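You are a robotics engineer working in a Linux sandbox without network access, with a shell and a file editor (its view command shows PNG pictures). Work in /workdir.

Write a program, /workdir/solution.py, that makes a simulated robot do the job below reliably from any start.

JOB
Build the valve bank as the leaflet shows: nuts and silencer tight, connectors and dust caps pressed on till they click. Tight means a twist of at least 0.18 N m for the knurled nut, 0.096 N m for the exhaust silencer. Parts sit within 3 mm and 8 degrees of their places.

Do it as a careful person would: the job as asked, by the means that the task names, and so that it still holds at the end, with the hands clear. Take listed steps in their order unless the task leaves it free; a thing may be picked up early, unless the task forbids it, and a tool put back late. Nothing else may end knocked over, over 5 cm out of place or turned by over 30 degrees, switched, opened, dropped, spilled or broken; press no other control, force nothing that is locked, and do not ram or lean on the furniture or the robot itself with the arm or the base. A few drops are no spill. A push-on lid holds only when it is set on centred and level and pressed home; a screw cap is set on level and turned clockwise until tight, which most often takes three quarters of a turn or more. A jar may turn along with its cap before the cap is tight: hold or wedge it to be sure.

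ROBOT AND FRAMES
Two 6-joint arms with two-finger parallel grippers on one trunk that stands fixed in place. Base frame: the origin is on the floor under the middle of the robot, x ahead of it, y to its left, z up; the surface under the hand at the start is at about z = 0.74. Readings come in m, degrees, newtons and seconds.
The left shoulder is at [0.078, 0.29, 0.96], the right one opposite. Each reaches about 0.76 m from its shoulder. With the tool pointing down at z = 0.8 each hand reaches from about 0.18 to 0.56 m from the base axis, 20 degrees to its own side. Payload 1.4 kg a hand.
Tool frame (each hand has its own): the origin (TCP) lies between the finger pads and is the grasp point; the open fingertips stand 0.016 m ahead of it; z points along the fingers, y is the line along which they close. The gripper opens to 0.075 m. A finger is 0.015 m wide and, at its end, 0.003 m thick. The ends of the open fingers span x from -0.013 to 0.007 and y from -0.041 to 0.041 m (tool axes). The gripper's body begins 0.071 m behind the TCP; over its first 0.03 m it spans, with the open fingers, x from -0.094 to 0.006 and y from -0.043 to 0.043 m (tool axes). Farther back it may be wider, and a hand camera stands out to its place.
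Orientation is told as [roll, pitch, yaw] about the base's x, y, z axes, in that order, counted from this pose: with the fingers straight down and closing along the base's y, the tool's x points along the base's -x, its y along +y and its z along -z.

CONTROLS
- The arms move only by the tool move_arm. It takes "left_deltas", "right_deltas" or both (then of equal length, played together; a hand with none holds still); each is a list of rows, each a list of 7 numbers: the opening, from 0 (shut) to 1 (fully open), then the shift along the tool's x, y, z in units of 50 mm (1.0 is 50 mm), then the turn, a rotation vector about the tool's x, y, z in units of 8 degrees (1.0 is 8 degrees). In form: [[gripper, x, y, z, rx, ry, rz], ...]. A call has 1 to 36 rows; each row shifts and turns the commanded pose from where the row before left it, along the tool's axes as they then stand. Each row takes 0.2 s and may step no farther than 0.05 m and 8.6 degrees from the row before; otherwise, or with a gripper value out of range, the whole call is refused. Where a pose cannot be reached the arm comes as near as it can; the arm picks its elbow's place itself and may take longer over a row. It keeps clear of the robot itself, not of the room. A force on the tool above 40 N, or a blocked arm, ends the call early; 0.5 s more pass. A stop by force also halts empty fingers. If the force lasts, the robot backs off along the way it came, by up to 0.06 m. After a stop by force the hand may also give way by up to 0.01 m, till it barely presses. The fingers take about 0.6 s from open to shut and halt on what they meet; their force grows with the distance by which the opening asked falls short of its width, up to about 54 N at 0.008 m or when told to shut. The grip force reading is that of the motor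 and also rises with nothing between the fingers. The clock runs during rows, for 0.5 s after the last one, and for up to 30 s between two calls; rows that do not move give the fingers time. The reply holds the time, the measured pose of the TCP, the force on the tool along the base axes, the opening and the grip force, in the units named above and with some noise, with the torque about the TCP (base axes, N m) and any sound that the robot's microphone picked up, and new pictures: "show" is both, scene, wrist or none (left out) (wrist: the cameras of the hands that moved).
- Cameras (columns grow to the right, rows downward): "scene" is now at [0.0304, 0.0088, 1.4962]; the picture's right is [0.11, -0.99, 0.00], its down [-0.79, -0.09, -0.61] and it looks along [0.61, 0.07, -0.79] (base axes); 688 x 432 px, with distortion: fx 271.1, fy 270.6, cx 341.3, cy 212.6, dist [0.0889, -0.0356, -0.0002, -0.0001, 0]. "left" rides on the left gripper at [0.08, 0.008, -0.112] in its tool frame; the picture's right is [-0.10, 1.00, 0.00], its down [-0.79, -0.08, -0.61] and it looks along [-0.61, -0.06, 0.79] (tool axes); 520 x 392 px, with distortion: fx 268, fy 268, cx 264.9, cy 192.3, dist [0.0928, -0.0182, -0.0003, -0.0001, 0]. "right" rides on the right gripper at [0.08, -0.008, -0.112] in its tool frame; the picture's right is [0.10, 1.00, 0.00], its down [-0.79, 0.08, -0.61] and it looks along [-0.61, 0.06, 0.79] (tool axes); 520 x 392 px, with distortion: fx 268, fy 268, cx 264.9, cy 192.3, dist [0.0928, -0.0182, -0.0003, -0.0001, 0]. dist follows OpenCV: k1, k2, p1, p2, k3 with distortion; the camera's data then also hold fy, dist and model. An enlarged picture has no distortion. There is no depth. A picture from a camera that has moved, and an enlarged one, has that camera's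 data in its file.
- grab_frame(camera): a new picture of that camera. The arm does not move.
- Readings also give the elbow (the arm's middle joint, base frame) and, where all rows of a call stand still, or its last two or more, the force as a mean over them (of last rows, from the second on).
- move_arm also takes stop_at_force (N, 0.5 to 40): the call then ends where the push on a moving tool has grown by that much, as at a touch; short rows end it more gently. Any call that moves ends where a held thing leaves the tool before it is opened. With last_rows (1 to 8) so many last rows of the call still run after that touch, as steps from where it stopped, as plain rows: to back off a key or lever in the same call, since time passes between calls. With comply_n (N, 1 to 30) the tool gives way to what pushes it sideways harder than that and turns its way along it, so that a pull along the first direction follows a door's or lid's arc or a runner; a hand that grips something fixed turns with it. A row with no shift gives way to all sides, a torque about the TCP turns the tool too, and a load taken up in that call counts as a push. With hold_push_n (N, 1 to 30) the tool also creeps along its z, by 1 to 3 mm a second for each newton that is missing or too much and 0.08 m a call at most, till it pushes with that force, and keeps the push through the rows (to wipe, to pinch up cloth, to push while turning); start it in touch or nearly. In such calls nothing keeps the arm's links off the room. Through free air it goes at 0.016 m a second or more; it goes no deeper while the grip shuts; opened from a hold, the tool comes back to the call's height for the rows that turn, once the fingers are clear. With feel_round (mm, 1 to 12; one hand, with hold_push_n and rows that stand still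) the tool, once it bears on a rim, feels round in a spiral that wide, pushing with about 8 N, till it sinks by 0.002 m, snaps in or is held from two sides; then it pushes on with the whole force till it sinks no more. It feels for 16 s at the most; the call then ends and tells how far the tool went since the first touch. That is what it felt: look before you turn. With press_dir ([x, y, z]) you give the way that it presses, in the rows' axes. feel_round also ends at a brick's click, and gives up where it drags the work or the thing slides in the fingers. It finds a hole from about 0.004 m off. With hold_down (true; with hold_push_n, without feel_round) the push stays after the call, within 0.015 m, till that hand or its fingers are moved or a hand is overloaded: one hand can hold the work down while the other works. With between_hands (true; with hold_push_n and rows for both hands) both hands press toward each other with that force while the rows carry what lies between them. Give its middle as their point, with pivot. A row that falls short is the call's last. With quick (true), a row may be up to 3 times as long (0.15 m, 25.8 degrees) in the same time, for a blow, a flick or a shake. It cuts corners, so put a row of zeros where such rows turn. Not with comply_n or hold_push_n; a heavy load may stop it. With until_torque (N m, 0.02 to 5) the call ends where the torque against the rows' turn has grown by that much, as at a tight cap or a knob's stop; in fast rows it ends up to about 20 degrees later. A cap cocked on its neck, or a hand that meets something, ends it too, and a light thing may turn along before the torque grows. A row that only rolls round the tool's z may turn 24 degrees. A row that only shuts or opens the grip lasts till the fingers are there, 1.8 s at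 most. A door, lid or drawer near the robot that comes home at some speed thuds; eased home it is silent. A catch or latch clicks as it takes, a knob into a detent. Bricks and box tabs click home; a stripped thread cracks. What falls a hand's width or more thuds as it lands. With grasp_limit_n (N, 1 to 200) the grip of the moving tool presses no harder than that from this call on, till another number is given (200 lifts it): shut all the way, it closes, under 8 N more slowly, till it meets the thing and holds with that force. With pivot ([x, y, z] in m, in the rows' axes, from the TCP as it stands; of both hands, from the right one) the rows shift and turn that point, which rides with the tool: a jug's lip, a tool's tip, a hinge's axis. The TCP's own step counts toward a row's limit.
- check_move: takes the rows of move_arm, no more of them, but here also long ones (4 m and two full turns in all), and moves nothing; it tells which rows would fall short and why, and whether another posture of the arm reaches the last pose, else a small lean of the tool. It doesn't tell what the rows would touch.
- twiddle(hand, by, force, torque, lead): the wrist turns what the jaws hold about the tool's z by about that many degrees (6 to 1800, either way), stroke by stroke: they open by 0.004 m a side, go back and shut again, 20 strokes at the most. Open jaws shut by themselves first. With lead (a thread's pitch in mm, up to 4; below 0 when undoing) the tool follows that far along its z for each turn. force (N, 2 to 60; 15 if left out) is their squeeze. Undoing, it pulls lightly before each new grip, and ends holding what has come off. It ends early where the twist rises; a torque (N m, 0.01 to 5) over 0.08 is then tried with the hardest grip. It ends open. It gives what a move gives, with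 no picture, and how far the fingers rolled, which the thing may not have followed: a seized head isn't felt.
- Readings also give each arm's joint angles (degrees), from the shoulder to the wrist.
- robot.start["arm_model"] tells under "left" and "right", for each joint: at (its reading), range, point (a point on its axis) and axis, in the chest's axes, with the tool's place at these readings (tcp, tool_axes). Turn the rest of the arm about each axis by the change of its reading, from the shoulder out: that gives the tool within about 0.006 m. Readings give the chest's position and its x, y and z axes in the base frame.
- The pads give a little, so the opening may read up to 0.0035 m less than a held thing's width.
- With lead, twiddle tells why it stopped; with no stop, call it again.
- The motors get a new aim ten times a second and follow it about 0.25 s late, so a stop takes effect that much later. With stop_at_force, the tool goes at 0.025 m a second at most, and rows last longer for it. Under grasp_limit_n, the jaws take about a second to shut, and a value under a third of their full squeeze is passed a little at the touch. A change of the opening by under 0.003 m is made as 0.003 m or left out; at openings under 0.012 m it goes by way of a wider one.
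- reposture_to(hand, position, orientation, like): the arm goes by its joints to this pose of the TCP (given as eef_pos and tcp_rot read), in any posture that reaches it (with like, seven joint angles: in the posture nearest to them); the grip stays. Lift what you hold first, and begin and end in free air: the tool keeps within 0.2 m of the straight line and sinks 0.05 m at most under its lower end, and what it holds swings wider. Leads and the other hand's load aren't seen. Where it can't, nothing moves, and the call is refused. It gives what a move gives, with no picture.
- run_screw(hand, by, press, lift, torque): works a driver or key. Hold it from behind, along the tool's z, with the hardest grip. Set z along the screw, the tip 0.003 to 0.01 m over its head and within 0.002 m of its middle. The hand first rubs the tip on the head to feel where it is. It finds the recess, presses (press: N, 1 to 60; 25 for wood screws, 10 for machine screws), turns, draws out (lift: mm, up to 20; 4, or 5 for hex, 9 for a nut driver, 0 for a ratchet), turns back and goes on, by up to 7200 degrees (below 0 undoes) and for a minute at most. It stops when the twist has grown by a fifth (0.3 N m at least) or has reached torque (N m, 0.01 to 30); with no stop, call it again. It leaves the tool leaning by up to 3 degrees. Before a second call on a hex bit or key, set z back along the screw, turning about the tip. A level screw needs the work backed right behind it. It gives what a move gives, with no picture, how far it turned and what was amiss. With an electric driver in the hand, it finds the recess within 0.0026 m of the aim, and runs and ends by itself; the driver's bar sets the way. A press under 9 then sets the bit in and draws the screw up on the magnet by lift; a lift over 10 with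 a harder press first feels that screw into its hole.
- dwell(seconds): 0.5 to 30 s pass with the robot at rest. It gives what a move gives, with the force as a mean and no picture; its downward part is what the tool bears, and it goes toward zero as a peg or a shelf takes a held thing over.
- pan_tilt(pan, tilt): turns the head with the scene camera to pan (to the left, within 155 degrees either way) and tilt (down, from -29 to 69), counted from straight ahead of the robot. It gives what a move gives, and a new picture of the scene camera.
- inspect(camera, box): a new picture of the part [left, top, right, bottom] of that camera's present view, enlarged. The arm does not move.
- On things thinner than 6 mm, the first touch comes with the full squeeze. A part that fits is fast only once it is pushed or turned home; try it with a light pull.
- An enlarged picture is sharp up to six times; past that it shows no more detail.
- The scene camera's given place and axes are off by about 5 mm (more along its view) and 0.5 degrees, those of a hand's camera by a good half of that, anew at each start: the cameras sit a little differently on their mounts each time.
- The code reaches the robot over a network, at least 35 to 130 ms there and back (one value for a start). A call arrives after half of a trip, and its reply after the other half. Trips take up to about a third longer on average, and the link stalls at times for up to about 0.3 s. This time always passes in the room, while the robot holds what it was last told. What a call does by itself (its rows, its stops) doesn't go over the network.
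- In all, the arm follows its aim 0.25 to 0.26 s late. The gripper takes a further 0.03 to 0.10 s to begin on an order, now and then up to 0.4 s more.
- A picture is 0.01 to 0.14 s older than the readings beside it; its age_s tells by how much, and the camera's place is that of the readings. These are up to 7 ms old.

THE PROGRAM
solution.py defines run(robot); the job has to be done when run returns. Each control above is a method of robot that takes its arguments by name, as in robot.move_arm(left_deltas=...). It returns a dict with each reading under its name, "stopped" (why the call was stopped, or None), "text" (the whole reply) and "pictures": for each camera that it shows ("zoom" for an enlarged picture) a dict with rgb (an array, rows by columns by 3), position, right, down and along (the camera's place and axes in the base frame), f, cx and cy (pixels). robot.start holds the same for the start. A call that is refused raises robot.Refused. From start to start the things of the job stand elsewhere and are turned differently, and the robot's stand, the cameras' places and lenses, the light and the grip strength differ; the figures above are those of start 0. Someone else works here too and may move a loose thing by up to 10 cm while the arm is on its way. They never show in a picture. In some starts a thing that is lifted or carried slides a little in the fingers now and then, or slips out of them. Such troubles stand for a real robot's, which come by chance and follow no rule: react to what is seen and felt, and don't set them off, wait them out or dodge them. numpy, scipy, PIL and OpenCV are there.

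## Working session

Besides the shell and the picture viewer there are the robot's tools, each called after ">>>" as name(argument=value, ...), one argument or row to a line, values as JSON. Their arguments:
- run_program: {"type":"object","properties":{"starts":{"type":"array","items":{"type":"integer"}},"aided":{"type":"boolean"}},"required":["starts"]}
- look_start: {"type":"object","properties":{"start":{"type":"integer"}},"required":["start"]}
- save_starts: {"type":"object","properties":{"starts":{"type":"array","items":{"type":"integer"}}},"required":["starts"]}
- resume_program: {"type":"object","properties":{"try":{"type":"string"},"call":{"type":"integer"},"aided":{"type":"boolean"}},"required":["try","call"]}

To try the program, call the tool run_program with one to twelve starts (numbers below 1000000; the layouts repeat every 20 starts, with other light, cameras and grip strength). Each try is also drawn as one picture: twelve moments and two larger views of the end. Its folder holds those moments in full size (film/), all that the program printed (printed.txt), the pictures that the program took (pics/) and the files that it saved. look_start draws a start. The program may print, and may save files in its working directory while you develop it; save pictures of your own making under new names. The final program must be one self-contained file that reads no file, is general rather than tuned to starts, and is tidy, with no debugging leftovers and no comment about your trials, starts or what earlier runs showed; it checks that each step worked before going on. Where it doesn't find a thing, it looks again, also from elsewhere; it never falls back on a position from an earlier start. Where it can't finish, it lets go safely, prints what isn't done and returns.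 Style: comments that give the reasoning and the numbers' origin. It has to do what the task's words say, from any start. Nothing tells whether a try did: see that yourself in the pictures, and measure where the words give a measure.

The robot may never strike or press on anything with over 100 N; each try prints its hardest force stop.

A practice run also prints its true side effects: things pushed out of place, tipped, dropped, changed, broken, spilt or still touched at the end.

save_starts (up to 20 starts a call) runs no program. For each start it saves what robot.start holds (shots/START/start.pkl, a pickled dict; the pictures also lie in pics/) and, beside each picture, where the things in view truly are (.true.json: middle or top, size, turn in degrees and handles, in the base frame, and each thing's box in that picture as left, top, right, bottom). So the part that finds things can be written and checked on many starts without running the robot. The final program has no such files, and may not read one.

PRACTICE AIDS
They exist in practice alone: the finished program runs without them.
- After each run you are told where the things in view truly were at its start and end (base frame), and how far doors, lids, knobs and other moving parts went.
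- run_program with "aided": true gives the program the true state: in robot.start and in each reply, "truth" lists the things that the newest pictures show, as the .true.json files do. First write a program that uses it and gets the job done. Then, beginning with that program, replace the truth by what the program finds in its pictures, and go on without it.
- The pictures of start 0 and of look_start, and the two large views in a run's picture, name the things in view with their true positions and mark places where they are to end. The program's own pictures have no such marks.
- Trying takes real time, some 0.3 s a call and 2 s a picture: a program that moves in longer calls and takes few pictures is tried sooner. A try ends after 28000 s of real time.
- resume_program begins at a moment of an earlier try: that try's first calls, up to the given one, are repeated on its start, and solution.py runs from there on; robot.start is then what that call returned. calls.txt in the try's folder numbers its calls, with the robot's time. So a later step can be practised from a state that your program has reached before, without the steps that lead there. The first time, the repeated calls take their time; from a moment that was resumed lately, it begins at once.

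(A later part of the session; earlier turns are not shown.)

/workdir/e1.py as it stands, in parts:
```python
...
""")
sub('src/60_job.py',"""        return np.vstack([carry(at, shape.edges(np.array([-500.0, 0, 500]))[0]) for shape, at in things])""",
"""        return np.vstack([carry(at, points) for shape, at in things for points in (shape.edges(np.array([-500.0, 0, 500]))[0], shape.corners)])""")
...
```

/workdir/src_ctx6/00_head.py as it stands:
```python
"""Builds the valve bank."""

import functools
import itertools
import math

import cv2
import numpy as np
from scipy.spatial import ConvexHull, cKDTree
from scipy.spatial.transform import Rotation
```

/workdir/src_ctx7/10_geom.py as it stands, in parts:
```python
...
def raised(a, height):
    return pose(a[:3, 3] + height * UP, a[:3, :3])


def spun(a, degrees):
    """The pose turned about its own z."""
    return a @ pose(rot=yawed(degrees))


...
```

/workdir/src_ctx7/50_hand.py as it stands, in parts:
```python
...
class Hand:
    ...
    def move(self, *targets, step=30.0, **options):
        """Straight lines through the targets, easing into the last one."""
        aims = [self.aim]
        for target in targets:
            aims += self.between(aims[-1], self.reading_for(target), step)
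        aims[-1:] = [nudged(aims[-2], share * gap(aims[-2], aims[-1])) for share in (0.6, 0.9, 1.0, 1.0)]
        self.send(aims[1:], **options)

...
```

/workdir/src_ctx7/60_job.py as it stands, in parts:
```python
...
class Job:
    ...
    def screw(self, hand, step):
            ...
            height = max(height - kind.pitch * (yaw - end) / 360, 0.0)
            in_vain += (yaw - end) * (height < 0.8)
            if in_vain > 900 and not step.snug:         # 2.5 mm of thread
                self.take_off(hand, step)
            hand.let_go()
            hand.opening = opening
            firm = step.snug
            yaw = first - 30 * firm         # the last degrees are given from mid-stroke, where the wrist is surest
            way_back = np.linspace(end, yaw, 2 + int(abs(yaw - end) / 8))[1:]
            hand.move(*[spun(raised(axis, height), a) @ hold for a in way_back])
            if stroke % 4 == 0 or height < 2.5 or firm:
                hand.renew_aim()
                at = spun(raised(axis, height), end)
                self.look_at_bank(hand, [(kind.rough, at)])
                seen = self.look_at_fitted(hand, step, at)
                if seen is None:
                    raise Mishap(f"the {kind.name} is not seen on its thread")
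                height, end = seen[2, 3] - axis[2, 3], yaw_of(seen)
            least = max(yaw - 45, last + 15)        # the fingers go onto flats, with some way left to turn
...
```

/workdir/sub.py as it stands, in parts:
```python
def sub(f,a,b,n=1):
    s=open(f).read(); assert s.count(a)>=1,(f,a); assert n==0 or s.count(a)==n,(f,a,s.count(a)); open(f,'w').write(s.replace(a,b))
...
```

```bash
cd /workdir; cat src/55_plan.py; cat src/00_head.py; cat exp11.py; cat build.py
```

```text
# ---------------------------------------------------------------- choosing how to hold a part
# With the fingers straight down the arms don't reach the bank, so they lean outward. A part keeps
# its lean in the fingers from the board to its seat, so one tilt has to suit both places.

TILTS = range(15, 55, 5)
CLEAR_Z = BLOCK_Z + TUBE_TOP        # the highest things on the bank


def grasp(kind, tilt):
    """The tool's pose in the frame of a part that it grips across y."""
    rot = hand_rot(0, tilt)
    return pose(kind.hold - rot @ FINGERTIP, rot)


def variants(kind, at):
    """The poses that this one can't be told from."""
    return [spun(at, yaw) for yaw in range(0, 360, kind.period or 10)]


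def awkwardness(hand, tool, rise, opening, obstacles):
    """0 for a tool pose that is reached with ease, as is the pose rise above it; infinite if out of the question.

    What lies lower than the fingertips is what the part itself stands on.
    """
    near = obstacles[np.linalg.norm(obstacles - tool[:3, 3], axis=1) < 190]
    near = near[near[:, 2] > carry(tool, FINGERTIP)[2] + 2]
    points = np.vstack([carry(inverse(raised(tool, height)), near) for height in (0, rise / 4, rise / 2)])
    room = gripper_solids(round(opening), True).distance(points)
    slack = min(hand.slack(tool), hand.slack(raised(tool, rise))) if room > 0.5 else 0
    return max(0.0, 28 - slack) ** 2 / 30 + 3 * max(0.0, 4 - room) ** 2 if slack > 4 else math.inf


def best_variant(hand, kind, at, hold, rise, opening, obstacles, liked_yaw):
    """The variant of a part's pose that is easiest to reach with the tool at hold in its frame, as (cost, pose)."""
    best = (math.inf, at)
    for option in sorted(variants(kind, at), key=lambda option: abs(wrapped(yaw_of(option) - liked_yaw))):
        cost = 0.05 * abs(wrapped(yaw_of(option) - liked_yaw))
        if cost < min(best[0], 7):
            cost += awkwardness(hand, option @ hold, rise, opening, obstacles)
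            best = min(best, (cost, option), key=lambda entry: entry[0])
    return best


def heading(hand, at):
    """The yaw in which the arm reaches out to a pose."""
    return bearing(at[:3, 3] - hand.chain.points[0])


def strain(hand, tool, opening, obstacles):
    """0 for a tool pose at which a part is turned with ease.

    With the elbow bent by less than 40 degrees, the hand wanders by millimetres as it turns.
    """
    elbow = math.degrees(hand.chain.solve(hand.reading_for(tool), hand.chain.home)[0][2])
    return max(0.0, awkwardness(hand, tool, 10, opening, obstacles) - 5) + max(0.0, 40 - elbow)


def best_stroke(hand, kind, seat, opening, obstacles):
    """The longest easy clockwise stroke about a seat, as (tilt, first yaw, last yaw).

    On a hexagon it spans whole sixths of a turn, which bring the fingers back onto flats.
    """
    yaws, best = range(120, -130, -10), (math.inf, None)
    for tilt in TILTS:
        strains = {yaw: strain(hand, spun(seat, yaw) @ grasp(kind, tilt), opening, obstacles) for yaw in yaws}
        for first, length in itertools.product(yaws, range(60, 150, kind.period or 10)):
            last = first - length
            if last in strains:
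                worst = max(strains[yaw] for yaw in range(last, first + 1, 10))
                cost = 30 * worst + 1.5 * tilt + 0.1 * abs(first + last) - length
                best = min(best, (cost, (tilt, first, last)), key=lambda entry: entry[0])
    if best[0] == math.inf:
        raise Mishap("there is no room to turn it")
    return best[1]


def lowest(hand, tool):
    """The height of the lowest point of the hand and its load, at this pose of the tool."""
    points = np.vstack([HAND_CORNERS, carry(hand.load.at, hand.load.kind.rough.points)]) if hand.load else HAND_CORNERS
    return carry(tool, points)[:, 2].min()


def eased(hand, tool, slack):
    """The nearest pose that is reached with this slack: moved in or out, and at need turned toward an easy one."""
    inward = unit((hand.chain.points[0] - tool[:3, 3]) * (1, 1, 0))
    easing = gap(tool, pose(tool[:3, 3], hand_rot(heading(hand, tool), 20)))
    best = (-math.inf, tool)
    changes = itertools.product(range(-48, 100, 8), (0, 0.15, 0.3))
    for way, share in sorted(changes, key=lambda pair: abs(pair[0]) + 400 * pair[1]):
        option = nudged(tool, np.r_[way * inward, share * easing[3:]])
        best = max(best, (hand.slack(option), option), key=lambda entry: entry[0])
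        if best[0] > slack:
            break
    return best[1]


def aloft(hand, tool):
    """The pose over this one at which the hand and its load pass over everything; a loaded arm hangs up to 10 mm low."""
    return eased(hand, raised(tool, max(0.0, CLEAR_Z + 22 - lowest(hand, tool))), 12)


def flight(hand, target):
    """The poses up, across and down to a target; by way of an easy one where the wrist can't turn straight there."""
    a, b = aloft(hand, hand.tool), aloft(hand, target)
    if min(hand.slack(nudged(a, share * gap(a, b))) for share in (0.25, 0.5, 0.75)) > 3:
        return [a, b, target]
    middle = nudged(a, gap(a, b) / 2)
    return [a, aloft(hand, pose(middle[:3, 3], hand_rot(heading(hand, middle), 20))), b, target]


# ---------------------------------------------------------------- standing a toppled part up
# The hand tilts by 40 to 45 degrees either way before its body or camera meets the bench, so one
# regrasp turns a part by a quarter. It is set down before the bank, where the arms reach best.

def best_set_down(hand, load, obstacles):
    """The tool's pose that sets a load on the bench as near to standing as can be, as (cost, pose)."""
    side = np.sign(hand.chain.points[0, 1])
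    tilts = np.arange(-56, 57, 2)
    downward = np.c_[np.sin(np.radians(tilts)), 0 * tilts, np.cos(np.radians(tilts))]       # in the tool's frame
    points = carry(load.at, load.kind.rough.points)
    part_depth, hand_depth = (points @ downward.T).max(axis=0), (HAND_CORNERS @ downward.T).max(axis=0)
    options = []
    for rank, (x, y) in enumerate(((340, 60), (335, -10), (320, 130))):
        spot = np.array([x, y * side, TABLE_Z])
        crowding = rank + 0.5 * max(0.0, 70 - np.linalg.norm((obstacles - spot)[:, :2], axis=1).min())
        ahead = heading(hand, pose(spot))
        for down in load.kind.rests:
            # A lean of 20 degrees or a drop of 4.5 mm is as bad as a quarter turn left to do.
            lean = np.degrees(np.arccos(np.clip(downward @ load.at[:3, :3] @ down, -1, 1)))
            costs = crowding + 20 * (1 + down[2]) + lean ** 2 / 20 + np.maximum(hand_depth - part_depth, 0) ** 2
            k = costs.argmin()
            for yaw in range(-90, 91, 30) if costs[k] < 100 else ():
                rot = hand_rot(ahead + yaw, tilts[k])
                tool = pose(spot + max(part_depth[k], hand_depth[k]) * UP - (rot @ points.mean(axis=0)) * (1, 1, 0), rot)
                # The next grip comes from its top if it lies on its side, else from its front.
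                axes = rot @ load.at[:3, :3]
                way_in = bearing(-axes[:, 2] if abs(down[2]) < 0.5 else axes[:, 0] if load.kind.period == 360 else rot[:, 2])
                options.append((costs[k] + 0.05 * abs(wrapped(way_in - ahead)), tool))
    best = (math.inf, None)
    for cost, tool in sorted(options, key=lambda option: option[0]):
        if cost < best[0]:
            cost += awkwardness(hand, tool, 30, load.width + 11, obstacles)
            best = min(best, (cost, tool), key=lambda entry: entry[0])
    return best


def best_regrasp(hand, part, obstacles, tried):
    """The grip on a strayed part that lets it be set down nearest to standing, as (cost, the turn of the
    part's pose to grip it by, the tool's pose in it, width). tried are the tool's axes in grips that have failed.
    """
    kind, best = part.kind, (math.inf, None, None, None)
    ground = carry(part.at, kind.rough.points)[:, 2].min()
    on_end = abs(part.at[2, 2]) > 0.8
    for at in variants(kind, part.at)[::1 if kind.period else 3] if on_end else [part.at]:
        for point, axis, width in kind.grips:
            if abs(at[2, axis]) >= 0.45:        # the fingers can only close about level
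                continue
            for side, tilt in itertools.product((90, -90), (46, 30, 15, 0, -20, -30, -40)):
                rot = hand_rot(bearing(at[:3, axis]) + side, tilt)
                tool = pose(carry(at, point) - rot @ PAD, rot)
                # The body and the camera may hang over a board where the part itself lies beside it.
                dip = 1 + (np.maximum(ground, (0, 0, MAT_Z, MAT_Z)) - carry(tool, HAND_CORNERS)[:, 2]).max()
                if dip > 2.5:
                    continue
                tool = raised(tool, max(dip, 0))
                cost = awkwardness(hand, tool, 30, width + 10, obstacles)
                cost += 15 * sum(np.trace(rot.T @ old) > 2.9 for old in tried)
                if cost < best[0]:
                    load = Part(kind, inverse(tool) @ at)
                    load.width = width
                    cost += best_set_down(hand, load, obstacles)[0] + 0.03 * width + 0.02 * abs(tilt - 20)
                    best = min(best, (cost, at, inverse(at) @ tool, width), key=lambda entry: entry[0])
    return best
"""Builds the valve bank in the leaflet's order: silencer, dust caps, spacers, coils, seal rings, nuts, connectors.

The arms' readings are off by millimetres and degrees, while the parts have only tenths of a
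millimetre of play. So everything is placed by sight, by fitting the edges of known shapes to the
pictures. The head camera finds the bank and the parts. A hand's camera then measures each part
before it is gripped, again in the fingers, and the hand itself against the bank.

Each step is checked by the part's height and lean on its seat, and by its click or its torque.
If it fails, it is taken up again from wherever the part has got to; one that has been dropped or
moved is searched for and stood up.
"""

import functools
import itertools
import math

import cv2
import numpy as np
from scipy.spatial import ConvexHull, cKDTree
from scipy.spatial.transform import Rotation


def overturn(job,step,hand):
    kind=step.kind;seat=job.seat_of(step);tilt,first,last=best_stroke(hand,kind,seat,kind.width+14,job.obstacles())
    yaw=30+(wrapped(yaw_of(step.at)-30,60) if kind.period else 0);axis=pose(seat[:3,3]);at=spun(axis,yaw);hold=grasp(kind,tilt);hand.opening=kind.width+14
    hand.move(aloft(hand,hand.tool),aloft(hand,at@hold),raised(at@hold,30));hand.renew_aim();job.look_at_bank(hand)
    hand.move(at@hold,step=10);hand.settle(at@hold,1,1);hand.grip(0,grasp_limit_n=200);hand.load=Part(kind,inverse(hand.tool)@at)
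    try:
        for y in np.arange(yaw-3,yaw-40,-3):
            a=hand.reading_for(job.tool_for(hand,spun(axis,y),0));hand.send(hand.between(hand.aim,a,10)+[a]);log('   over %.0f twist %.2f w %.1f'%(y,hand.twist(axis[:3,3]),hand.width))
    except Mishap as e: log(e)
    hand.let_go();hand.rise(30)
def go(robot,job,over=False,upto=None,first=0):
    for step in job.steps[first:upto]:
        if step.at is None and (step.on is None or step.on.at is not None):
            log('====',step.name,'[%d]'%robot.n,max(h.reply['clock'] for h in job.hands))
            job.do(step);checkpoint(step.name.replace(' ','_'),robot,job)
    if over:
        job.park(job.hands[0]);overturn(job,job.steps[0],job.hands[1]);overturn(job,job.steps[15],job.hands[1])
    job.park(*job.hands)
    print('undone',[s.name for s in job.steps[first:upto] if s.at is None])
def run(robot):
    robot=Tap(robot);go(robot,Job(robot))
"""build.py -> final solution (lines ending in #D dropped); build.py dbg.py exp.py -> development build"""
import sys,glob
s=''.join(open(f).read().rstrip()+'\n\n\n' for f in sorted(glob.glob('/workdir/src/*.py'))).rstrip()+'\n'
if len(sys.argv)==1: s=''.join(l for l in s.splitlines(True) if not l.rstrip().endswith('#D'))
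for f in sys.argv[1:]: s+='\n\n'+open(f).read()
open('/workdir/solution.py','w').write(s)
compile(s,'solution.py','exec')
```

```bash
cd /workdir; cat src/50_hand.py
```

```text
# ---------------------------------------------------------------- an arm and its hand

class Mishap(Exception):
    """A step went wrong in a way that another try may mend."""


def skew(v):
    return np.array([[0, -v[2], v[1]], [v[2], 0, -v[0]], [-v[1], v[0], 0]])


def hand_rot(yaw, tilt):
    """Tool axes with the fingers leaning outward by tilt degrees, in the direction yaw."""
    return yawed(yaw) @ turn((0, -math.radians(tilt), 0)) @ TOOL_DOWN


class Chain:
    """The arm's kinematics, from robot.start["arm_model"]; the third entry there is no joint."""

    JOINTS = [0, 1, 3, 4, 5, 6]

    def __init__(self, model, chest):
        self.home = np.radians(model["at"])[self.JOINTS]
        self.limits = np.radians(model["range"])[self.JOINTS]
        self.points = carry(chest, 1000 * np.array(model["point"])[self.JOINTS])
        self.axes = unit(np.array(model["axis"])[self.JOINTS]) @ chest[:3, :3].T
        self.tool = chest @ pose(1000 * np.array(model["tcp"]), tidy_rot(np.array(model["tool_axes"]).T))

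    def forward(self, q):
        """The tool's pose and its Jacobian."""
        frame, points, axes = np.eye(4), [], []
        for point, axis, angle in zip(self.points, self.axes, q - self.home):
            points.append(carry(frame, point))
            axes.append(frame[:3, :3] @ axis)
            rot = turn(axis * angle)
            frame = frame @ pose(point - rot @ point, rot)
        tool = frame @ self.tool
        return tool, np.vstack([np.cross(axes, tool[:3, 3] - np.array(points)).T, np.transpose(axes)])

    def solve(self, target, q):
        """Joint angles for a tool pose, from a first guess, and the mm by which they miss it."""
        scale = np.array([1, 1, 1, 200, 200, 200.0])
        for _ in range(40):
            tool, jacobian = self.forward(q)
            miss, jacobian = scale * gap(tool, target), scale[:, None] * jacobian
            if np.linalg.norm(miss) < 0.02:
                break
            step = np.linalg.solve(jacobian.T @ jacobian + 10 * np.eye(6), jacobian.T @ miss)
            q = np.clip(q + step * min(1, 0.3 / np.abs(step).max()), *self.limits.T)
        return q, float(np.linalg.norm(miss))

    def slack(self, target, q):
        """Degrees left before the elbow is straight or a wrist joint is at its end; below 0 out of reach."""
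        q, miss = self.solve(target, q)
        q = np.degrees(q)
        return -miss if miss > 0.5 else min(q[2] - 12, 2 * (88 - abs(q[3])), 2 * (88 - abs(q[4] - 90)), 118 - abs(q[5]))


class PoseError:
    """Kalman filter for the step from the tool's read pose to its true one, fed by the hand's pictures.

    The step is linear in: an offset of each joint, an offset of the whole arm, the sag of the three
    pitch joints, the play in the base joint, a smooth rest (random waves over the joint angles) and
    a passing rest that is forgotten as the arm moves on. Their sizes add up to the some millimetres
    and 2 to 6 degrees by which the arm's readings are said to be off.
    """

    PLAY = math.radians(0.14)
    PASSING = np.array([0.5, 0.5, 0.6, 0.002, 0.002, 0.0015])

    def __init__(self, chain):
        self.chain = chain
        random = np.random.default_rng(0)
        self.waves = random.normal(size=(24, 6)) / 0.6
        self.phases = random.uniform(0, 2 * np.pi, 24)
        self.state = np.zeros(6 + 6 + 4 + 3 + 1 + 6 * 24)
        self.covariance = np.eye(len(self.state))
        self.state[19] = 2.5                # the play is scaled so that its usual size is 2.5 deviations
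        self.joints, self.play = chain.home, 0.0

    def play_at(self, q):
        """The base joint's link lags its motor: -1 to 1 across the play."""
        return float(np.clip(self.play - (q[0] - self.joints[0]) / self.PLAY, -1, 1))

    def kept(self, q):
        return math.exp(-np.abs(q - self.joints).max() / math.radians(25))

    def features(self, q):
        tool, jacobian = self.chain.forward(q)
        arm = tool[:3, 3] - (490, 0, BLOCK_Z)
        whole = np.c_[np.eye(6, 3) * 5, np.r_[np.cross(UP, arm), UP] * 0.01]
        lever = np.abs(jacobian[2, 1:4]) / (450, 250, 150)      # the load's lever on each pitch joint
        waves = np.cos(self.waves @ q + self.phases) / math.sqrt(12)
        return np.c_[np.diag(self.PASSING) * self.kept(q), jacobian * math.radians(2.2), whole,
                     jacobian[:, 1:4] * lever * math.radians(1.0), jacobian[:, 0] * self.play_at(q) * self.PLAY / 2.5,
                     np.kron(waves, np.diag([1, 1, 1, 0.002, 0.002, 0.002]))]

    def at(self, q):
        return self.features(q) @ self.state

    def moved(self, q, forget=0.0):
        kept = self.kept(q) * (1 - forget)
        self.state[:6] *= kept
        self.covariance[:6] *= kept
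        self.covariance[:, :6] *= kept
        self.covariance[:6, :6] += (1 - kept ** 2) * np.eye(6)
        self.play, self.joints = self.play_at(q), q

    def learn(self, link, before, after, step):
        """Take in a fit that moved link @ state by step and shrank its covariance from before to after."""
        gain = self.covariance @ link.T @ np.linalg.inv(before)
        self.state = self.state + gain @ step
        self.covariance = self.covariance - gain @ (before - after) @ gain.T


class Hand:
    """Moves are given as true poses of the tool; the pose error is taken off before they are sent."""

    # The joints' stiffness (N mm per radian), which is torque over lag where a fingertip presses on
    # the block, and the share of the way to the aim by which the readings then run ahead of the links.
    STIFFNESS = np.array([80.0, 80, 80, 10, 10, 10]) * 1000
    FLEX = 0.09

    def __init__(self, robot, side):
        self.robot, self.side = robot, side
        start = robot.start
        chest = pose(1000 * np.array(start["chest position"]), tidy_rot(np.array(start["chest axes"]).T))
        self.chain = Chain(start["arm_model"][side], chest)
        self.error = PoseError(self.chain)
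        self.clicked = False
        self.take(start)
        self.aim = self.read
        self.opening = self.width
        self.load = None                    # the Part that the hand holds, in the tool's frame
        self.lens = Picture(start["pictures"][side])
        self.nominal_mount = inverse(self.lens.camera) @ self.read  # the tool in the camera's frame
        self.mount = self.nominal_mount
        # Up and out to the side, where it hides nothing from the head.
        self.home = pose((285, math.copysign(460, self.chain.points[0, 1]), 1003), hand_rot(0, 12))

    # ---- readings

    def take(self, reply):
        key = self.side + "_"
        if key + "eef_pos" not in reply:
            return reply
        rot = Rotation.from_euler("xyz", reply[key + "tcp_rot"], degrees=True).as_matrix() @ TOOL_DOWN
        self.set_read(pose(1000 * np.array(reply[key + "eef_pos"]), rot))
        self.width = 1000 * reply[key + "grip_width"]
        self.force = np.array(reply[key + "contact_force"])
        self.torque = np.array(reply[key + "ft_torque"])
        self.stopped = reply["stopped"]
        self.rest = None
        self.reply = reply
        return reply

    def set_read(self, read):
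        self.read = read
        self.joints = self.chain.solve(read, self.error.joints)[0]
        self.error.moved(self.joints)

    @property
    def tool(self):
        return nudged(self.read, self.error.at(self.joints) - self.FLEX * gap(self.read, self.aim))

    @property
    def camera(self):
        return self.tool @ inverse(self.mount)

    @property
    def parked(self):
        return np.linalg.norm(gap(self.tool, self.home)[:3]) < 60

    def twist(self, point):
        """The torque (N m) that resists a clockwise turn about the vertical through a point of the room."""
        return self.torque[2] + np.cross(self.tool[:3, 3] - point, self.force)[2] / 1000

    def reading_for(self, target):
        q, read = self.joints, nudged(target, -self.error.at(self.joints))
        for _ in range(2):
            q = self.chain.solve(read, q)[0]
            read = nudged(target, -self.error.at(q))
        return read

    def slack(self, target):
        """As the chain's, but none where the camera comes near the trunk and shoulders, which stop it at about x = 190."""
        q = self.chain.solve(target, self.chain.home)[0]
        x, y, _ = (target @ inverse(self.mount))[:3, 3]
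        return min(self.chain.slack(nudged(target, -self.error.at(q)), q), max(x - 190, abs(y) - 400))

    def leaning(self, read, point, push, twist=0.0):
        """The aim at which a tool held at this reading bears straight down with push (N) at a point of its own,
        and twists it clockwise (N m)."""
        q = self.chain.solve(read, self.joints)[0]
        tool, jacobian = self.chain.forward(q)
        force = -push * UP
        wrench = np.r_[force, np.cross(tool[:3, :3] @ point, force) - 1000 * twist * UP]
        return self.chain.forward(q + jacobian.T @ wrench / self.STIFFNESS)[0] if push else read

    # ---- moving

    def row(self, a, b):
        step = inverse(a) @ b
        shift, turning = step[:3, 3] / 50, np.degrees(turn_vector(step[:3, :3])) / 8
        return [float(v) for v in (min(self.opening / FULL_OPENING, 1), *shift, *turning)]

    def send(self, aims, **options):
        """Play one row for each aim."""
        for first in range(0, len(aims), 36):
            batch = aims[first:first + 36]
            rows = [self.row(a, b) for a, b in zip([self.aim] + batch, batch)]
            reply = self.take(self.robot.move_arm(**{self.side + "_deltas": rows}, **options))
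            self.aim = batch[-1]
            self.clicked |= any(word in str(reply.get("heard")) for word in ("snap", "click"))
            if self.stopped or "out of reach" in reply["text"]:
                self.aim = self.read        # the robot's own aim starts again from about here
                raise Mishap(self.stopped or "a pose was out of reach")

    def renew_aim(self):
        """Set the robot's aim anew, in free air.

        Rows are steps from that aim, which can't be read. It is lost after a stop, and over some
        hundred calls it creeps millimetres away from the one reckoned here.
        """
        before = gap(self.read, self.aim)  #D
        angles = Rotation.from_matrix(self.aim[:3, :3] @ TOOL_DOWN).as_euler("xyz", degrees=True)
        try:
            self.take(self.robot.reposture_to(hand=self.side, position=(self.aim[:3, 3] / 1000).tolist(),
                                              orientation=angles.tolist(),
                                              like=list(self.reply[self.side + "_joint angles"])))
        except self.robot.Refused:
            log("  REFUSED renew")  #D
            pass                            # the old aim still serves; the next renewal mends it
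        log("  renew", g6(before), g6(gap(self.read, self.aim)))  #D

    @staticmethod
    def between(a, b, step, degrees=8.0):
        way = gap(a, b)
        count = max(1, math.ceil(np.linalg.norm(way[:3]) / step), math.ceil(np.degrees(np.linalg.norm(way[3:])) / degrees))
        return [nudged(a, way * k / count) for k in range(1, count + 1)]

    def move(self, *targets, step=30.0, **options):
        """Straight lines through the targets, easing into the last one."""
        aims = [self.aim]
        for target in targets:
            aims += self.between(aims[-1], self.reading_for(target), step)
        aims[-1:] = [nudged(aims[-2], share * gap(aims[-2], aims[-1])) for share in (0.6, 0.9, 1.0, 1.0)]
        self.send(aims[1:], **options)

    def settle(self, target, level, height, tries=8):
        """Correct the aim until the fingertips are within these mm of where the target has them."""
        for _ in range(tries):
            miss = carry(target, FINGERTIP) - carry(self.tool, FINGERTIP)
            if math.hypot(*miss[:2]) < level and abs(miss[2]) < height:
                break
            aim = nudged(self.aim, 0.7 * gap(self.read, self.reading_for(target)))
            self.send(self.between(self.aim, aim, 10.0) + [aim])

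    def grip(self, opening, **options):
        self.opening = opening
        self.send([self.aim] * 2, **options)

    def holds(self):
        """Whether the load is still there. The pads give by up to 3.5 mm."""
        if self.load and self.width < self.load.width - 4:
            self.load = None
        return self.load is not None

    def relax(self):
        """Take the aim back to where the hand is, so that it doesn't spring when it lets go."""
        for _ in range(2):
            if np.linalg.norm(gap(self.aim, self.read) * (1, 1, 1, 200, 200, 200)) > 5:
                self.send(self.between(self.aim, self.read, 15, 4) + [self.read])

    def rise(self, height):
        self.move(raised(self.tool, height / 3), raised(self.tool, height), step=12)

    def let_go(self):
        self.relax()
        self.load = None
        self.grip(self.width + 11)

    def wiggle(self, radius):
        """Circle the aim. The joints' friction and give take up about half of the radius."""
        centre = self.aim
        angles = np.linspace(0, 4 * np.pi, 17)
        radii = radius * np.minimum(1, np.minimum(angles, 4 * np.pi - angles) / np.pi)
        self.send([nudged(centre, np.r_[r * math.cos(a), r * math.sin(a), 0, 0, 0, 0]) for r, a in zip(radii, angles)])
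        log("    wiggle", radius)  #D

    # ---- looking

    def picture(self, point=None, span=None):
        """A picture of the hand's camera: the whole view, or span mm across round a point of the room."""
        if point is None:
            picture = Picture(self.take(self.robot.grab_frame(camera=self.side))["pictures"][self.side])
        else:
            box = self.lens.box_round(carry(inverse(self.camera), point), span)
            picture = Picture(self.take(self.robot.inspect(camera=self.side, box=box))["pictures"]["zoom"])
        # A picture comes without readings, but the camera's place in it tells how the arm has crept on.
        if self.rest is None:
            self.rest = inverse(picture.camera) @ self.read
        self.set_read(picture.camera @ self.rest)
        return picture

    def blockers(self, margin=1.0, load=True):
        out = [(gripper_solids(round(self.width)), self.mount, margin)]
        if self.load and load:
            out.append((self.load.kind.rough, self.mount @ self.load.at, margin))
        return out

    def calibrate(self):
        """Find where the camera sits on its mount, from the outline of the open fingers."""
        pictures = [self.picture(), self.picture(carry(self.tool, (-5, 0, -8)), 130)]
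        outline = finger_outline()
        start = pose(slide_onto(pictures[0], outline, self.nominal_mount, 8)[:3, 3], self.nominal_mount[:3, :3])
        trust = spread(2.5, 0.25)           # how far the given place is said to be off
        self.mount = fit_shape(pictures, outline, start, self.nominal_mount, trust, reaches=(8, 6, 4, 3, 2, 2)).at

    def sight(self, picture, shape, where, doubt=None, others=(), least=0.5):
        """Fit a shape that stands at about where (covariance doubt), learn from it, and return its pose.

        None if less than the least share of its edges is found.
        """
        camera = self.camera
        back = inverse(camera)
        prior = back @ where
        to_camera = np.kron(np.eye(2), back[:3, :3])
        lever = np.eye(6)
        lever[:3, 3:] = -skew(where[:3, 3] - self.read[:3, 3])
        link = -to_camera @ lever @ self.error.features(self.joints)
        own = np.linalg.inv(spread(0.1, 0.04)) + (0 if doubt is None else doubt)
        before = link @ self.error.covariance @ link.T + to_camera @ own @ to_camera.T
        blockers = self.blockers() + [(other, back @ at, 0.5) for other, at in others]
        fit = search_shape(picture, shape, prior, before, blockers)
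        self.last_fit = fit  #D
        if fit.merit() < least:
            return None
        self.error.learn(link, before, fit.covariance, gap(prior, fit.at))
        return self.camera @ fit.at
```

```bash
cd /workdir; cp -r src src_ctx7; for r in runs/027_start12{5,7,8}; do echo $r; sed -n '/==== silencer/,/==== left dust/p' $r/log.txt | grep -E "choose|stroke|^     [-0-9]+ " | head -8 | cut -c1-150; done; cat t62.py
```

```text
runs/027_start125
choose 13.2 right [ 634. -337.] tilt 25 yaw -10
  stroke 15 120 60
     61 [0.18 1.43 3.79] raw 0.10 twist 0.00 [4.9 1.4 1.5] w 17.3 False
     60 [0.54 0.78 3.73] raw 0.05 twist -0.03 [7.4 2.3 0.6] w 17.3 False
     60 [0.34 1.11 2.71] raw 0.09 twist 0.00 [2.3 0.  3.1] w 17.3 False
     60 [1.02 1.49 2.63] raw 0.11 twist 0.01 [ 1.1 -0.2  2.6] w 17.3 False
     60 [-0.31  1.45  1.89] raw 0.06 twist -0.03 [5.  2.3 2.4] w 17.3 False
     60 [0.59 0.23 1.49] raw 0.04 twist -0.03 [ 2.2 -0.1  2.6] w 17.3 False
runs/027_start127
choose 10.7 right [ 614. -315.] tilt 20 yaw -3
  stroke 15 -20 -80
     60 [-0.18  1.25  3.82] raw 0.07 twist 0.00 [-0.9 -1.   1.5] w 17.3 False
     -80 [-0.93  0.25  4.27] raw 0.05 twist -0.01 [-2.9 -0.7  1.3] w 17.3 False
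     -80 [-0.38  0.22  5.51] raw 0.03 twist -0.02 [-7.3 -2.9  1.1] w 17.3 False
     -80 [-0.17 -0.01  5.33] raw 0.05 twist -0.00 [-0.3  0.2  2. ] w 17.3 False
     -80 [ 0.73 -0.25  5.32] raw 0.03 twist -0.02 [-3.6 -1.3  2.2] w 17.3 False
     -80 [-0.97  0.68  3.78] raw 0.06 twist 0.01 [-2.4 -0.8  0.6] w 17.3 False
runs/027_start128
choose 10.0 right [ 543. -414.] tilt 15 yaw 4
  stroke 15 120 60
     60 [0.31 0.8  1.8 ] raw 0.09 twist 0.00 [1.9 1.2 3.1] w 17.4 False
     60 [1.43 1.06 2.19] raw 0.03 twist -0.03 [-0.6  0.2  1.2] w 17.4 False
     60 [-0.32  1.47  1.78] raw 0.09 twist 0.00 [6.9 2.4 1.6] w 17.4 False
     60 [0.02 0.8  3.33] raw -0.02 twist -0.08 [-3.8 -1.1  2.1] w 17.4 False
     60 [-0.2   1.5   2.89] raw 0.06 twist 0.00 [0.4 0.6 1.5] w 17.4 False
     60 [-0.82  1.15  2.73] raw 0.01 twist -0.04 [2.8 0.  3.3] w 17.4 False
from dev import *
log=lambda *a:None
for run in sys.argv[1:]:
    names=[s.name.replace(' ','_') for s in leaflet()];out=[]
    for k,name in enumerate(names):
        job=restore(run,name+'_in');step=job.steps[k];hand=step.hand
        if step.torque:
            s=best_stroke(hand,step.kind,pose(job.seat_of(step)[:3,3]),step.kind.width+14,job.obstacles());out.append('%s%s'%(name[:7],tuple(int(v) for v in s)))
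        if k:
            job=restore(run,names[k-1]);step=job.steps[k]
            if not hasattr(step,'liked_yaw'): step.liked_yaw=30 if step.torque else 0
            w=job.choose(step,[p for p in job.loose if p.kind is step.kind])
            if not w: out.append(name+' NONE');continue
            hand,part,tilt,at=w;c,seat=job.best_seat(hand,step,grasp(step.kind,tilt),job.obstacles(without=part))
            out.append('%s%s:%s%d/%d/%.0f'%(name[0],name.split('_')[1][:3],hand.side[0],tilt,yaw_of(seat),c))
    print(run,' '.join(out))
```

```bash
cd /workdir; cat src/30_models.py; cat dev.py; cat sub.py
```

```text
# ---------------------------------------------------------------- the things
# The sizes are those at which these shapes fit close pictures of the things from several sides.
# The bank's frame: origin on the block's top at the middle tube, x away from its label, y left.

TABLE_Z = 741.0
MAT_Z = 748.0
BLOCK_Z = 778.0
STATIONS = (72.0, 0.0, -72.0)       # y of the three tubes, from the left
TUBE_TOP = 71.0
NIPPLE_X, NIPPLE_TOP = -37.0, 14.0
EXHAUST = (-22.2, -123.9)
PLUG_X, PLUG_Z = 37.0, 30.0         # where a connector sits, in its coil's frame


def bank_shape(step):
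    s = Shape(step)
    s.box(-60.25, 59.65, -179.4, 139.35, -34, -30.8, foot=False)
    # The block's edges are bevelled: in front its lower rim shows, at the back its upper one.
    s.loop(np.array([(-52.05, -148, -0.3), (-52.05, 108, -0.3), (29.6, 108, 0), (29.6, -148, 0)]))
    s.solid([(x, y, z) for y in (-148, 108) for x, z in ((-52.05, -0.3), (29.6, 0), (-52.05, -31), (29.6, -31))])
    s.circle(5.3, 0, *EXHAUST)
    for y in STATIONS:
        s.lathe([(4.96, 0), (4.96, 58.1)], 0, y)
        s.lathe([(4.05, 58.7), (4.05, 69.8), (2.9, 70.9)], 0, y, foot=False)
        for side in (1, -1):
            s.lathe([(2, 0), (2, 19)], 10, y + side * 20.8, foot=False)
        s.prism(hexagon(17), [(0.85, 0), (3.9, 0), (4.85, 0.95)], NIPPLE_X, y)
        s.lathe([(5.95, 4.85), (5.95, 12.9), (4.95, 13.9)], NIPPLE_X, y, foot=False).circle(2.85, 13.9, NIPPLE_X, y)
    for side in (1, -1):            # the clamps only hide things
        s.solid([(x, -20 + side * y, z) for x in (-15, 15) for y in (120, 151) for z in (-0.5, 10)])
        s.solid([(x, -20 + side * y, z) for x in (-15, 15) for y in (127, 151) for z in (-31, 0)])
    return s


def washer_shape(step, radius, height, bore):
    profile = [(radius - 0.55, 0), (radius, 0.55), (radius, height - 0.62), (radius - 0.62, height)]
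    return Shape(step).lathe(profile).circle(bore, height).circle(bore, 0)


def cap_shape(step):
    return Shape(step).lathe([(8.45, 0), (9, 0.55), (9, 13.3), (8.28, 14)]).circle(9, 9.9).circle(9, 11.15).circle(6.2, 0)


def coil_shape(step):
    s = Shape(step).box(-18.1, 17.8, -18, 18, 0, 42).circle(5.25, 42).circle(10.5, 42).circle(5.25, 0)
    s.loop(np.array([(-18.2, y, z) for y, z in ((13.3, 10.5), (13.3, 32.3), (-13.3, 32.3), (-13.3, 10.5))]))
    s.prism(rectangle(34.4, 32, 2), [(0, 2), (2, 0), (27.9, 0), (29.9, 2)], 34.9)
    s.box(27.8, 46.3, -9.1, 9.1, 30, 34.8, foot=False)
    for y in (5, -5):
        s.box(32, 38, y - 0.5, y + 0.5, 34.8, 44, foot=False)
    return s.box(41.5, 42.5, -3, 3, 34.8, 44, foot=False)


def connector_shape(step):
    s = Shape(step).box(-14, 14, -14, 14, 0, 15)
    s.prism(rectangle(28, 28, 1.2), [(16.2, 0), (28.85, 0)])
    top = np.array([(x, y, 30.05) for x, y in ((12.8, 12.8), (-12.8, 12.8), (-12.8, -12.8), (12.8, -12.8))])
    s.loop(top).solid(np.vstack([top, top * (1, 1, 0.5)])).circle(3.95, 30.4)
    gland = Shape(step).lathe([(7.5, 14), (7.5, 26)], foot=False)
    return s.add(gland, pose((0, 0, 17), turn((0, math.pi / 2, 0))))


def silencer_shape(step):
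    """The origin is at the underside of the hexagon, two of whose flats face along y."""
    s = Shape(step).prism(hexagon(18.25, 30), [(0, 1), (1, 0), (8, 0), (9, 1)])
    return s.lathe([(7.97, 10), (6.2, 27.05), (5.2, 28.05)]).lathe([(4.9, -8), (4.9, 0)])


def holder_shape(step):
    return Shape(step).box(-14, 14, -14, 14, 0, 10)


FINGERTIP = np.array([5.5, 0.0, 16.0])      # the fingers' farthest corner, in the tool's frame
PAD = np.array([1.0, 0.0, 12.0])            # as near the fingers' end as a grip holds at any tilt
# What comes lowest as the hand tilts: the two corners of the fingers' ends, their heels and the camera.
HAND_CORNERS = np.array([FINGERTIP, (-5, 0, 15.5), (-94, 0, -48), (105, 0, -95)])
FULL_OPENING = 75.0


def finger_outline():
    """The outline of the fully open fingers, as the hand's camera sees it."""
    s = Shape(1.0)
    for side in (1, -1):
        for path in ([(7, 0, 13.7), (7, 2.8, 13.7)],
                     [(7, 2.2, 13.7), (7, 7.0, -12.9), (7, 22.6, -50.2)],
                     [(-6.85, 0, 12.75), (-17.45, 0, 0.75), (-38.6, 0, -32.2)]):
            path = (np.array(path) + (0, FULL_OPENING / 2, 0)) * (1, side, 1)
            for a, b in zip(path, path[1:]):
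                s.line(a, b)
    return s


@functools.lru_cache(maxsize=None)
def gripper_solids(opening, with_camera=False):
    s = Shape().solid([(x, side * max(47, opening / 2 + 25), z) for x in (-97, 7) for side in (1, -1) for z in (-59, -100)])
    if with_camera:
        s.solid([(x, y, z) for x in (0, 105) for y in (-32, 32) for z in (-95, -140)])
    # A finger's cross-sections from its tip up to its heel: z, the x of its back edge, its thickness.
    sections = [(16, -5, 2.5), (-13, -33, 7.1), (-30, -52, 14.3), (-42, -73, 19.3), (-49, -93, 22.6), (-62, -93, 23)]
    for side in (1, -1):
        for piece in zip(sections, sections[1:]):
            s.solid([(x, side * (opening / 2 + y), z) for z, back, thick in piece for x in (7, back) for y in (0, thick)])
    return s
import functools,itertools,math,pickle,json,glob,sys,time
import numpy as np,cv2
from scipy.spatial import ConvexHull, cKDTree
from scipy.spatial.transform import Rotation
for _f in sorted(glob.glob('/workdir/src/*.py')): exec(compile(open(_f).read(),_f,'exec'))
from mont import mont
np.set_printoptions(suppress=True,precision=2,linewidth=180)
def load(f):
    j=json.load(open(f[:-4]+'.json'));j['rgb']=cv2.imread(f)[...,::-1];return Picture(j)
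def overlay(pic,items,s=2,flip=True,gam=0.7,blockers=()):
    im=cv2.resize(((pic.rgb[...,::-1]/255.)**gam*255).astype(np.uint8),None,fx=s,fy=s,interpolation=cv2.INTER_CUBIC)
    for shape,at in items:
        idx,P,T=visible_edges(pic,shape,at,blockers)
        if not len(idx): continue
        px,n=edge_normals(pic,at,P[idx],T[idx]);o,w=pic.nearest_edges(px,n,2)
        for p,oo,ww in zip(px,o,w):
            cv2.circle(im,tuple(np.round(((p+.5)*s-.5)*8).astype(int)),7,(0,255,0) if ww>0.1 and abs(oo)<1 else (255,0,255),-1,cv2.LINE_AA,3)
    return im[::-1,::-1].copy() if flip else im
def log(*a): print(*a)
def g6(v): return np.round(np.asarray(v)*[1,1,1,57.3,57.3,57.3],2)
class Fake:
    pics=0;n=0
def rundir(run): return glob.glob('/workdir/runs/%s*'%run)[0]
def restore(run,name,robot=Fake()):
    class U(pickle.Unpickler):
        def persistent_load(s,i): return robot if i=='robot' else [k for k in KINDS+[HOLDER,UNKNOWN] if k.name==i[5:]][0] if i[:5]=='kind:' else globals()[i[4:]]
    return U(open(rundir(run)+'/ck_%s.pkl'%name,'rb')).load()[1]
def picfile(run,k): return [x for x in sorted(glob.glob(rundir(run)+'/pics/*.png'),key=lambda x:int(x.split('/')[-1].split('_')[0])) if '/000_' not in x][k-1]
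def pic(run,k): return load(picfile(run,k))
def sub(f,a,b,n=1):
    s=open(f).read(); assert s.count(a)>=1,(f,a); assert n==0 or s.count(a)==n,(f,a,s.count(a)); open(f,'w').write(s.replace(a,b))
def between(f,a,b,new):
    s=open(f).read(); assert s.count(a)==1,(f,a,s.count(a)); i=s.index(a); j=s.index(b,i+len(a)) if b else len(s); open(f,'w').write(s[:i]+new+s[j:])
```

```bash
cd /workdir; python3 - <<'E'
from sub import *
f='src/60_job.py'
sub(f,'''            way_back = np.linspace(end, yaw, 2 + int(abs(yaw - end) / 8))[1:]
            hand.move(*[spun(raised(axis, height), a) @ hold for a in way_back])
''','''            # A part that was set on from another side is passed high enough to clear the bank's clamps.
            lift = 0 if stroke or last - 5 < end < first + 15 else 13
            way_back = [spun(raised(axis, height), a) @ hold for a in np.linspace(end, yaw, 2 + int(abs(yaw - end) / 8))]
            hand.move(*[raised(tool, lift) for tool in way_back[0 if lift else 1:-1]], way_back[-1])
''')
E
sed -n '/def screw/,/def take_off/p' src/60_job.py | sed -n 18,32p; cat src/45_find.py | sed -n 1,75p
```

```text
            in_vain += (yaw - end) * (height < 0.8)
            if in_vain > 900 and not step.snug:         # 2.5 mm of thread
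                self.take_off(hand, step)
            hand.let_go()
            hand.opening = opening
            firm = step.snug
            yaw = first - 30 * firm         # the last degrees are given from mid-stroke, where the wrist is surest
            # A part that was set on from another side is passed high enough to clear the bank's clamps.
            lift = 0 if stroke or last - 5 < end < first + 15 else 13
            way_back = [spun(raised(axis, height), a) @ hold for a in np.linspace(end, yaw, 2 + int(abs(yaw - end) / 8))]
            hand.move(*[raised(tool, lift) for tool in way_back[0 if lift else 1:-1]], way_back[-1])
            if stroke % 4 == 0 or height < 2.5 or firm:
                hand.renew_aim()
                at = spun(raised(axis, height), end)
                self.look_at_bank(hand, [(kind.rough, at)])
# ---------------------------------------------------------------- the kinds of part

class Kind:
    """What the robot knows of a kind of part. Its frame has the origin in the middle of its underside."""

    def __init__(self, name, make, height, width, top, hold=(0, 0, 0), squeeze=0, rests=(), grips=(),
                 period=0, stand=0.0, pitch=0.0, black=()):
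        self.name = name
        self.shape, self.rough = make(0.6 if height < 29 else 0.9), make(1.5)
        self.height, self.width = height, width
        self.top = top                          # rings of colour on its top: (inner, outer radius, colour)
        self.hold = np.array(hold, float)       # where the fingertips grip it to fit it
        self.squeeze = squeeze                  # newtons
        self.rests = unit(np.array([-UP, *rests], float))       # its sides that can face down
        self.grips = grips                      # to turn it over: (point between the pads, closing axis, width)
        self.period = period                    # degrees after which it looks the same; 0 if round
        self.stand = stand                      # height of its origin over the board
        self.pitch = pitch                      # of its thread
        self.black = np.reshape(black, (-1, 3))    # places on it that are black and tell its front from its back
        self.middle = np.array([0, 0, height / 2])

    def overturned(self, at):
        return at @ pose(2 * self.middle, np.diag([1, -1, -1]))

    def resting(self, down, yaw, spot):
        """Its pose when it lies on a spot with this side down."""
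        rot = yawed(yaw) @ turn(math.acos(-down[2]) * unit(np.cross(UP, down) + (1e-9, 0, 0)))
        points = self.rough.points @ rot.T
        return pose(spot - np.r_[points.mean(axis=0)[:2], points[:, 2].min()], rot)


FLANK = (0, 1, 0)
FACES = [FLANK, (0, -1, 0), (1, 0, 0), (-1, 0, 0), UP]


def round_grips(height, width):
    return [((0, 0, height / 2), 0, width), ((0, 0, height / 2), 2, height)]


def washer(name, radius, height, bore, squeeze, colour, pitch=0.0):
    return Kind(name, lambda step: washer_shape(step, radius, height, bore), height, 2 * radius,
                [(0, bore - 1.5, "shade"), (bore + 2, radius - 2, colour)],
                (-1.5, 0, 2.2), squeeze, [FLANK], round_grips(height, 2 * radius), pitch=pitch)


def coil(colour):
    return Kind(colour + " coil", coil_shape, 42, 36, [(0, 3.5, "shade"), (6.5, 9, "grey"), (12, 16, colour)],
                (4, 0, 22), 30, FACES, [((17, 0, 17), 0, 70), ((6, 0, 21), 1, 36), ((9, 0, 21), 2, 42)], period=360)


SILENCER = Kind("silencer", silencer_shape, 28, 18.25, [(0, 4, "brown")], (-1.5, 0, 2.5), 20,
                [(0, 1, 0.15)], [((0, 0, 18), 0, 14), ((0, 0, 10), 2, 36)], period=60, stand=10, pitch=1.0)
CAP = Kind("dust cap", cap_shape, 14, 18, [(0, 7, "yellow")], (-1.5, 0, 3), 20, [FLANK, UP], round_grips(14, 18))
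SPACER = washer("spacer", 14, 9, 5.3, 20, "steel")
COILS = [coil(colour) for colour in ("black", "blue", "green")]     # from the left, as on the leaflet
RING = washer("seal ring", 12.5, 8, 5.3, 10, "red")
NUT = washer("nut", 13, 13, 4.3, 25, "brass", pitch=1.25)
CONNECTOR = Kind("connector", connector_shape, 30, 28, [(0, 2.5, "orange"), (6, 11, "grey")], (0, 0, 17), 45,
                 FACES, [((6, 0, 17), 0, 40), ((0, 0, 15), 1, 28), ((0, 0, 15), 2, 30)], period=360,
                 black=[(x, 6.5 * math.cos(a), 17 + 6.5 * math.sin(a))          # its gland
                        for x in (19, 22, 25) for a in np.arange(0, 6.2, 0.4)])
# These two are only in the way: the silencer's holder, and whatever lies about unrecognised.
HOLDER = Kind("holder", holder_shape, 10, 28, [(0, 12, "black")], period=90)
UNKNOWN = Kind("unknown thing", lambda step: washer_shape(step, 11, 18, 5), 18, 22, [])
KINDS = [SILENCER, CAP, SPACER, *COILS, RING, NUT, CONNECTOR]


class Part:
    def __init__(self, kind, at, strayed=False):
        self.kind, self.at = kind, at
        self.strayed = strayed                  # it has left its place, so it may lie any way up and on anything
        self.width = kind.width                 # across the grip


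# ---------------------------------------------------------------- finding the parts from the head
```

```bash
cd /workdir; python3 build.py dbg.py exp11.py
```

```text
(no output)
```

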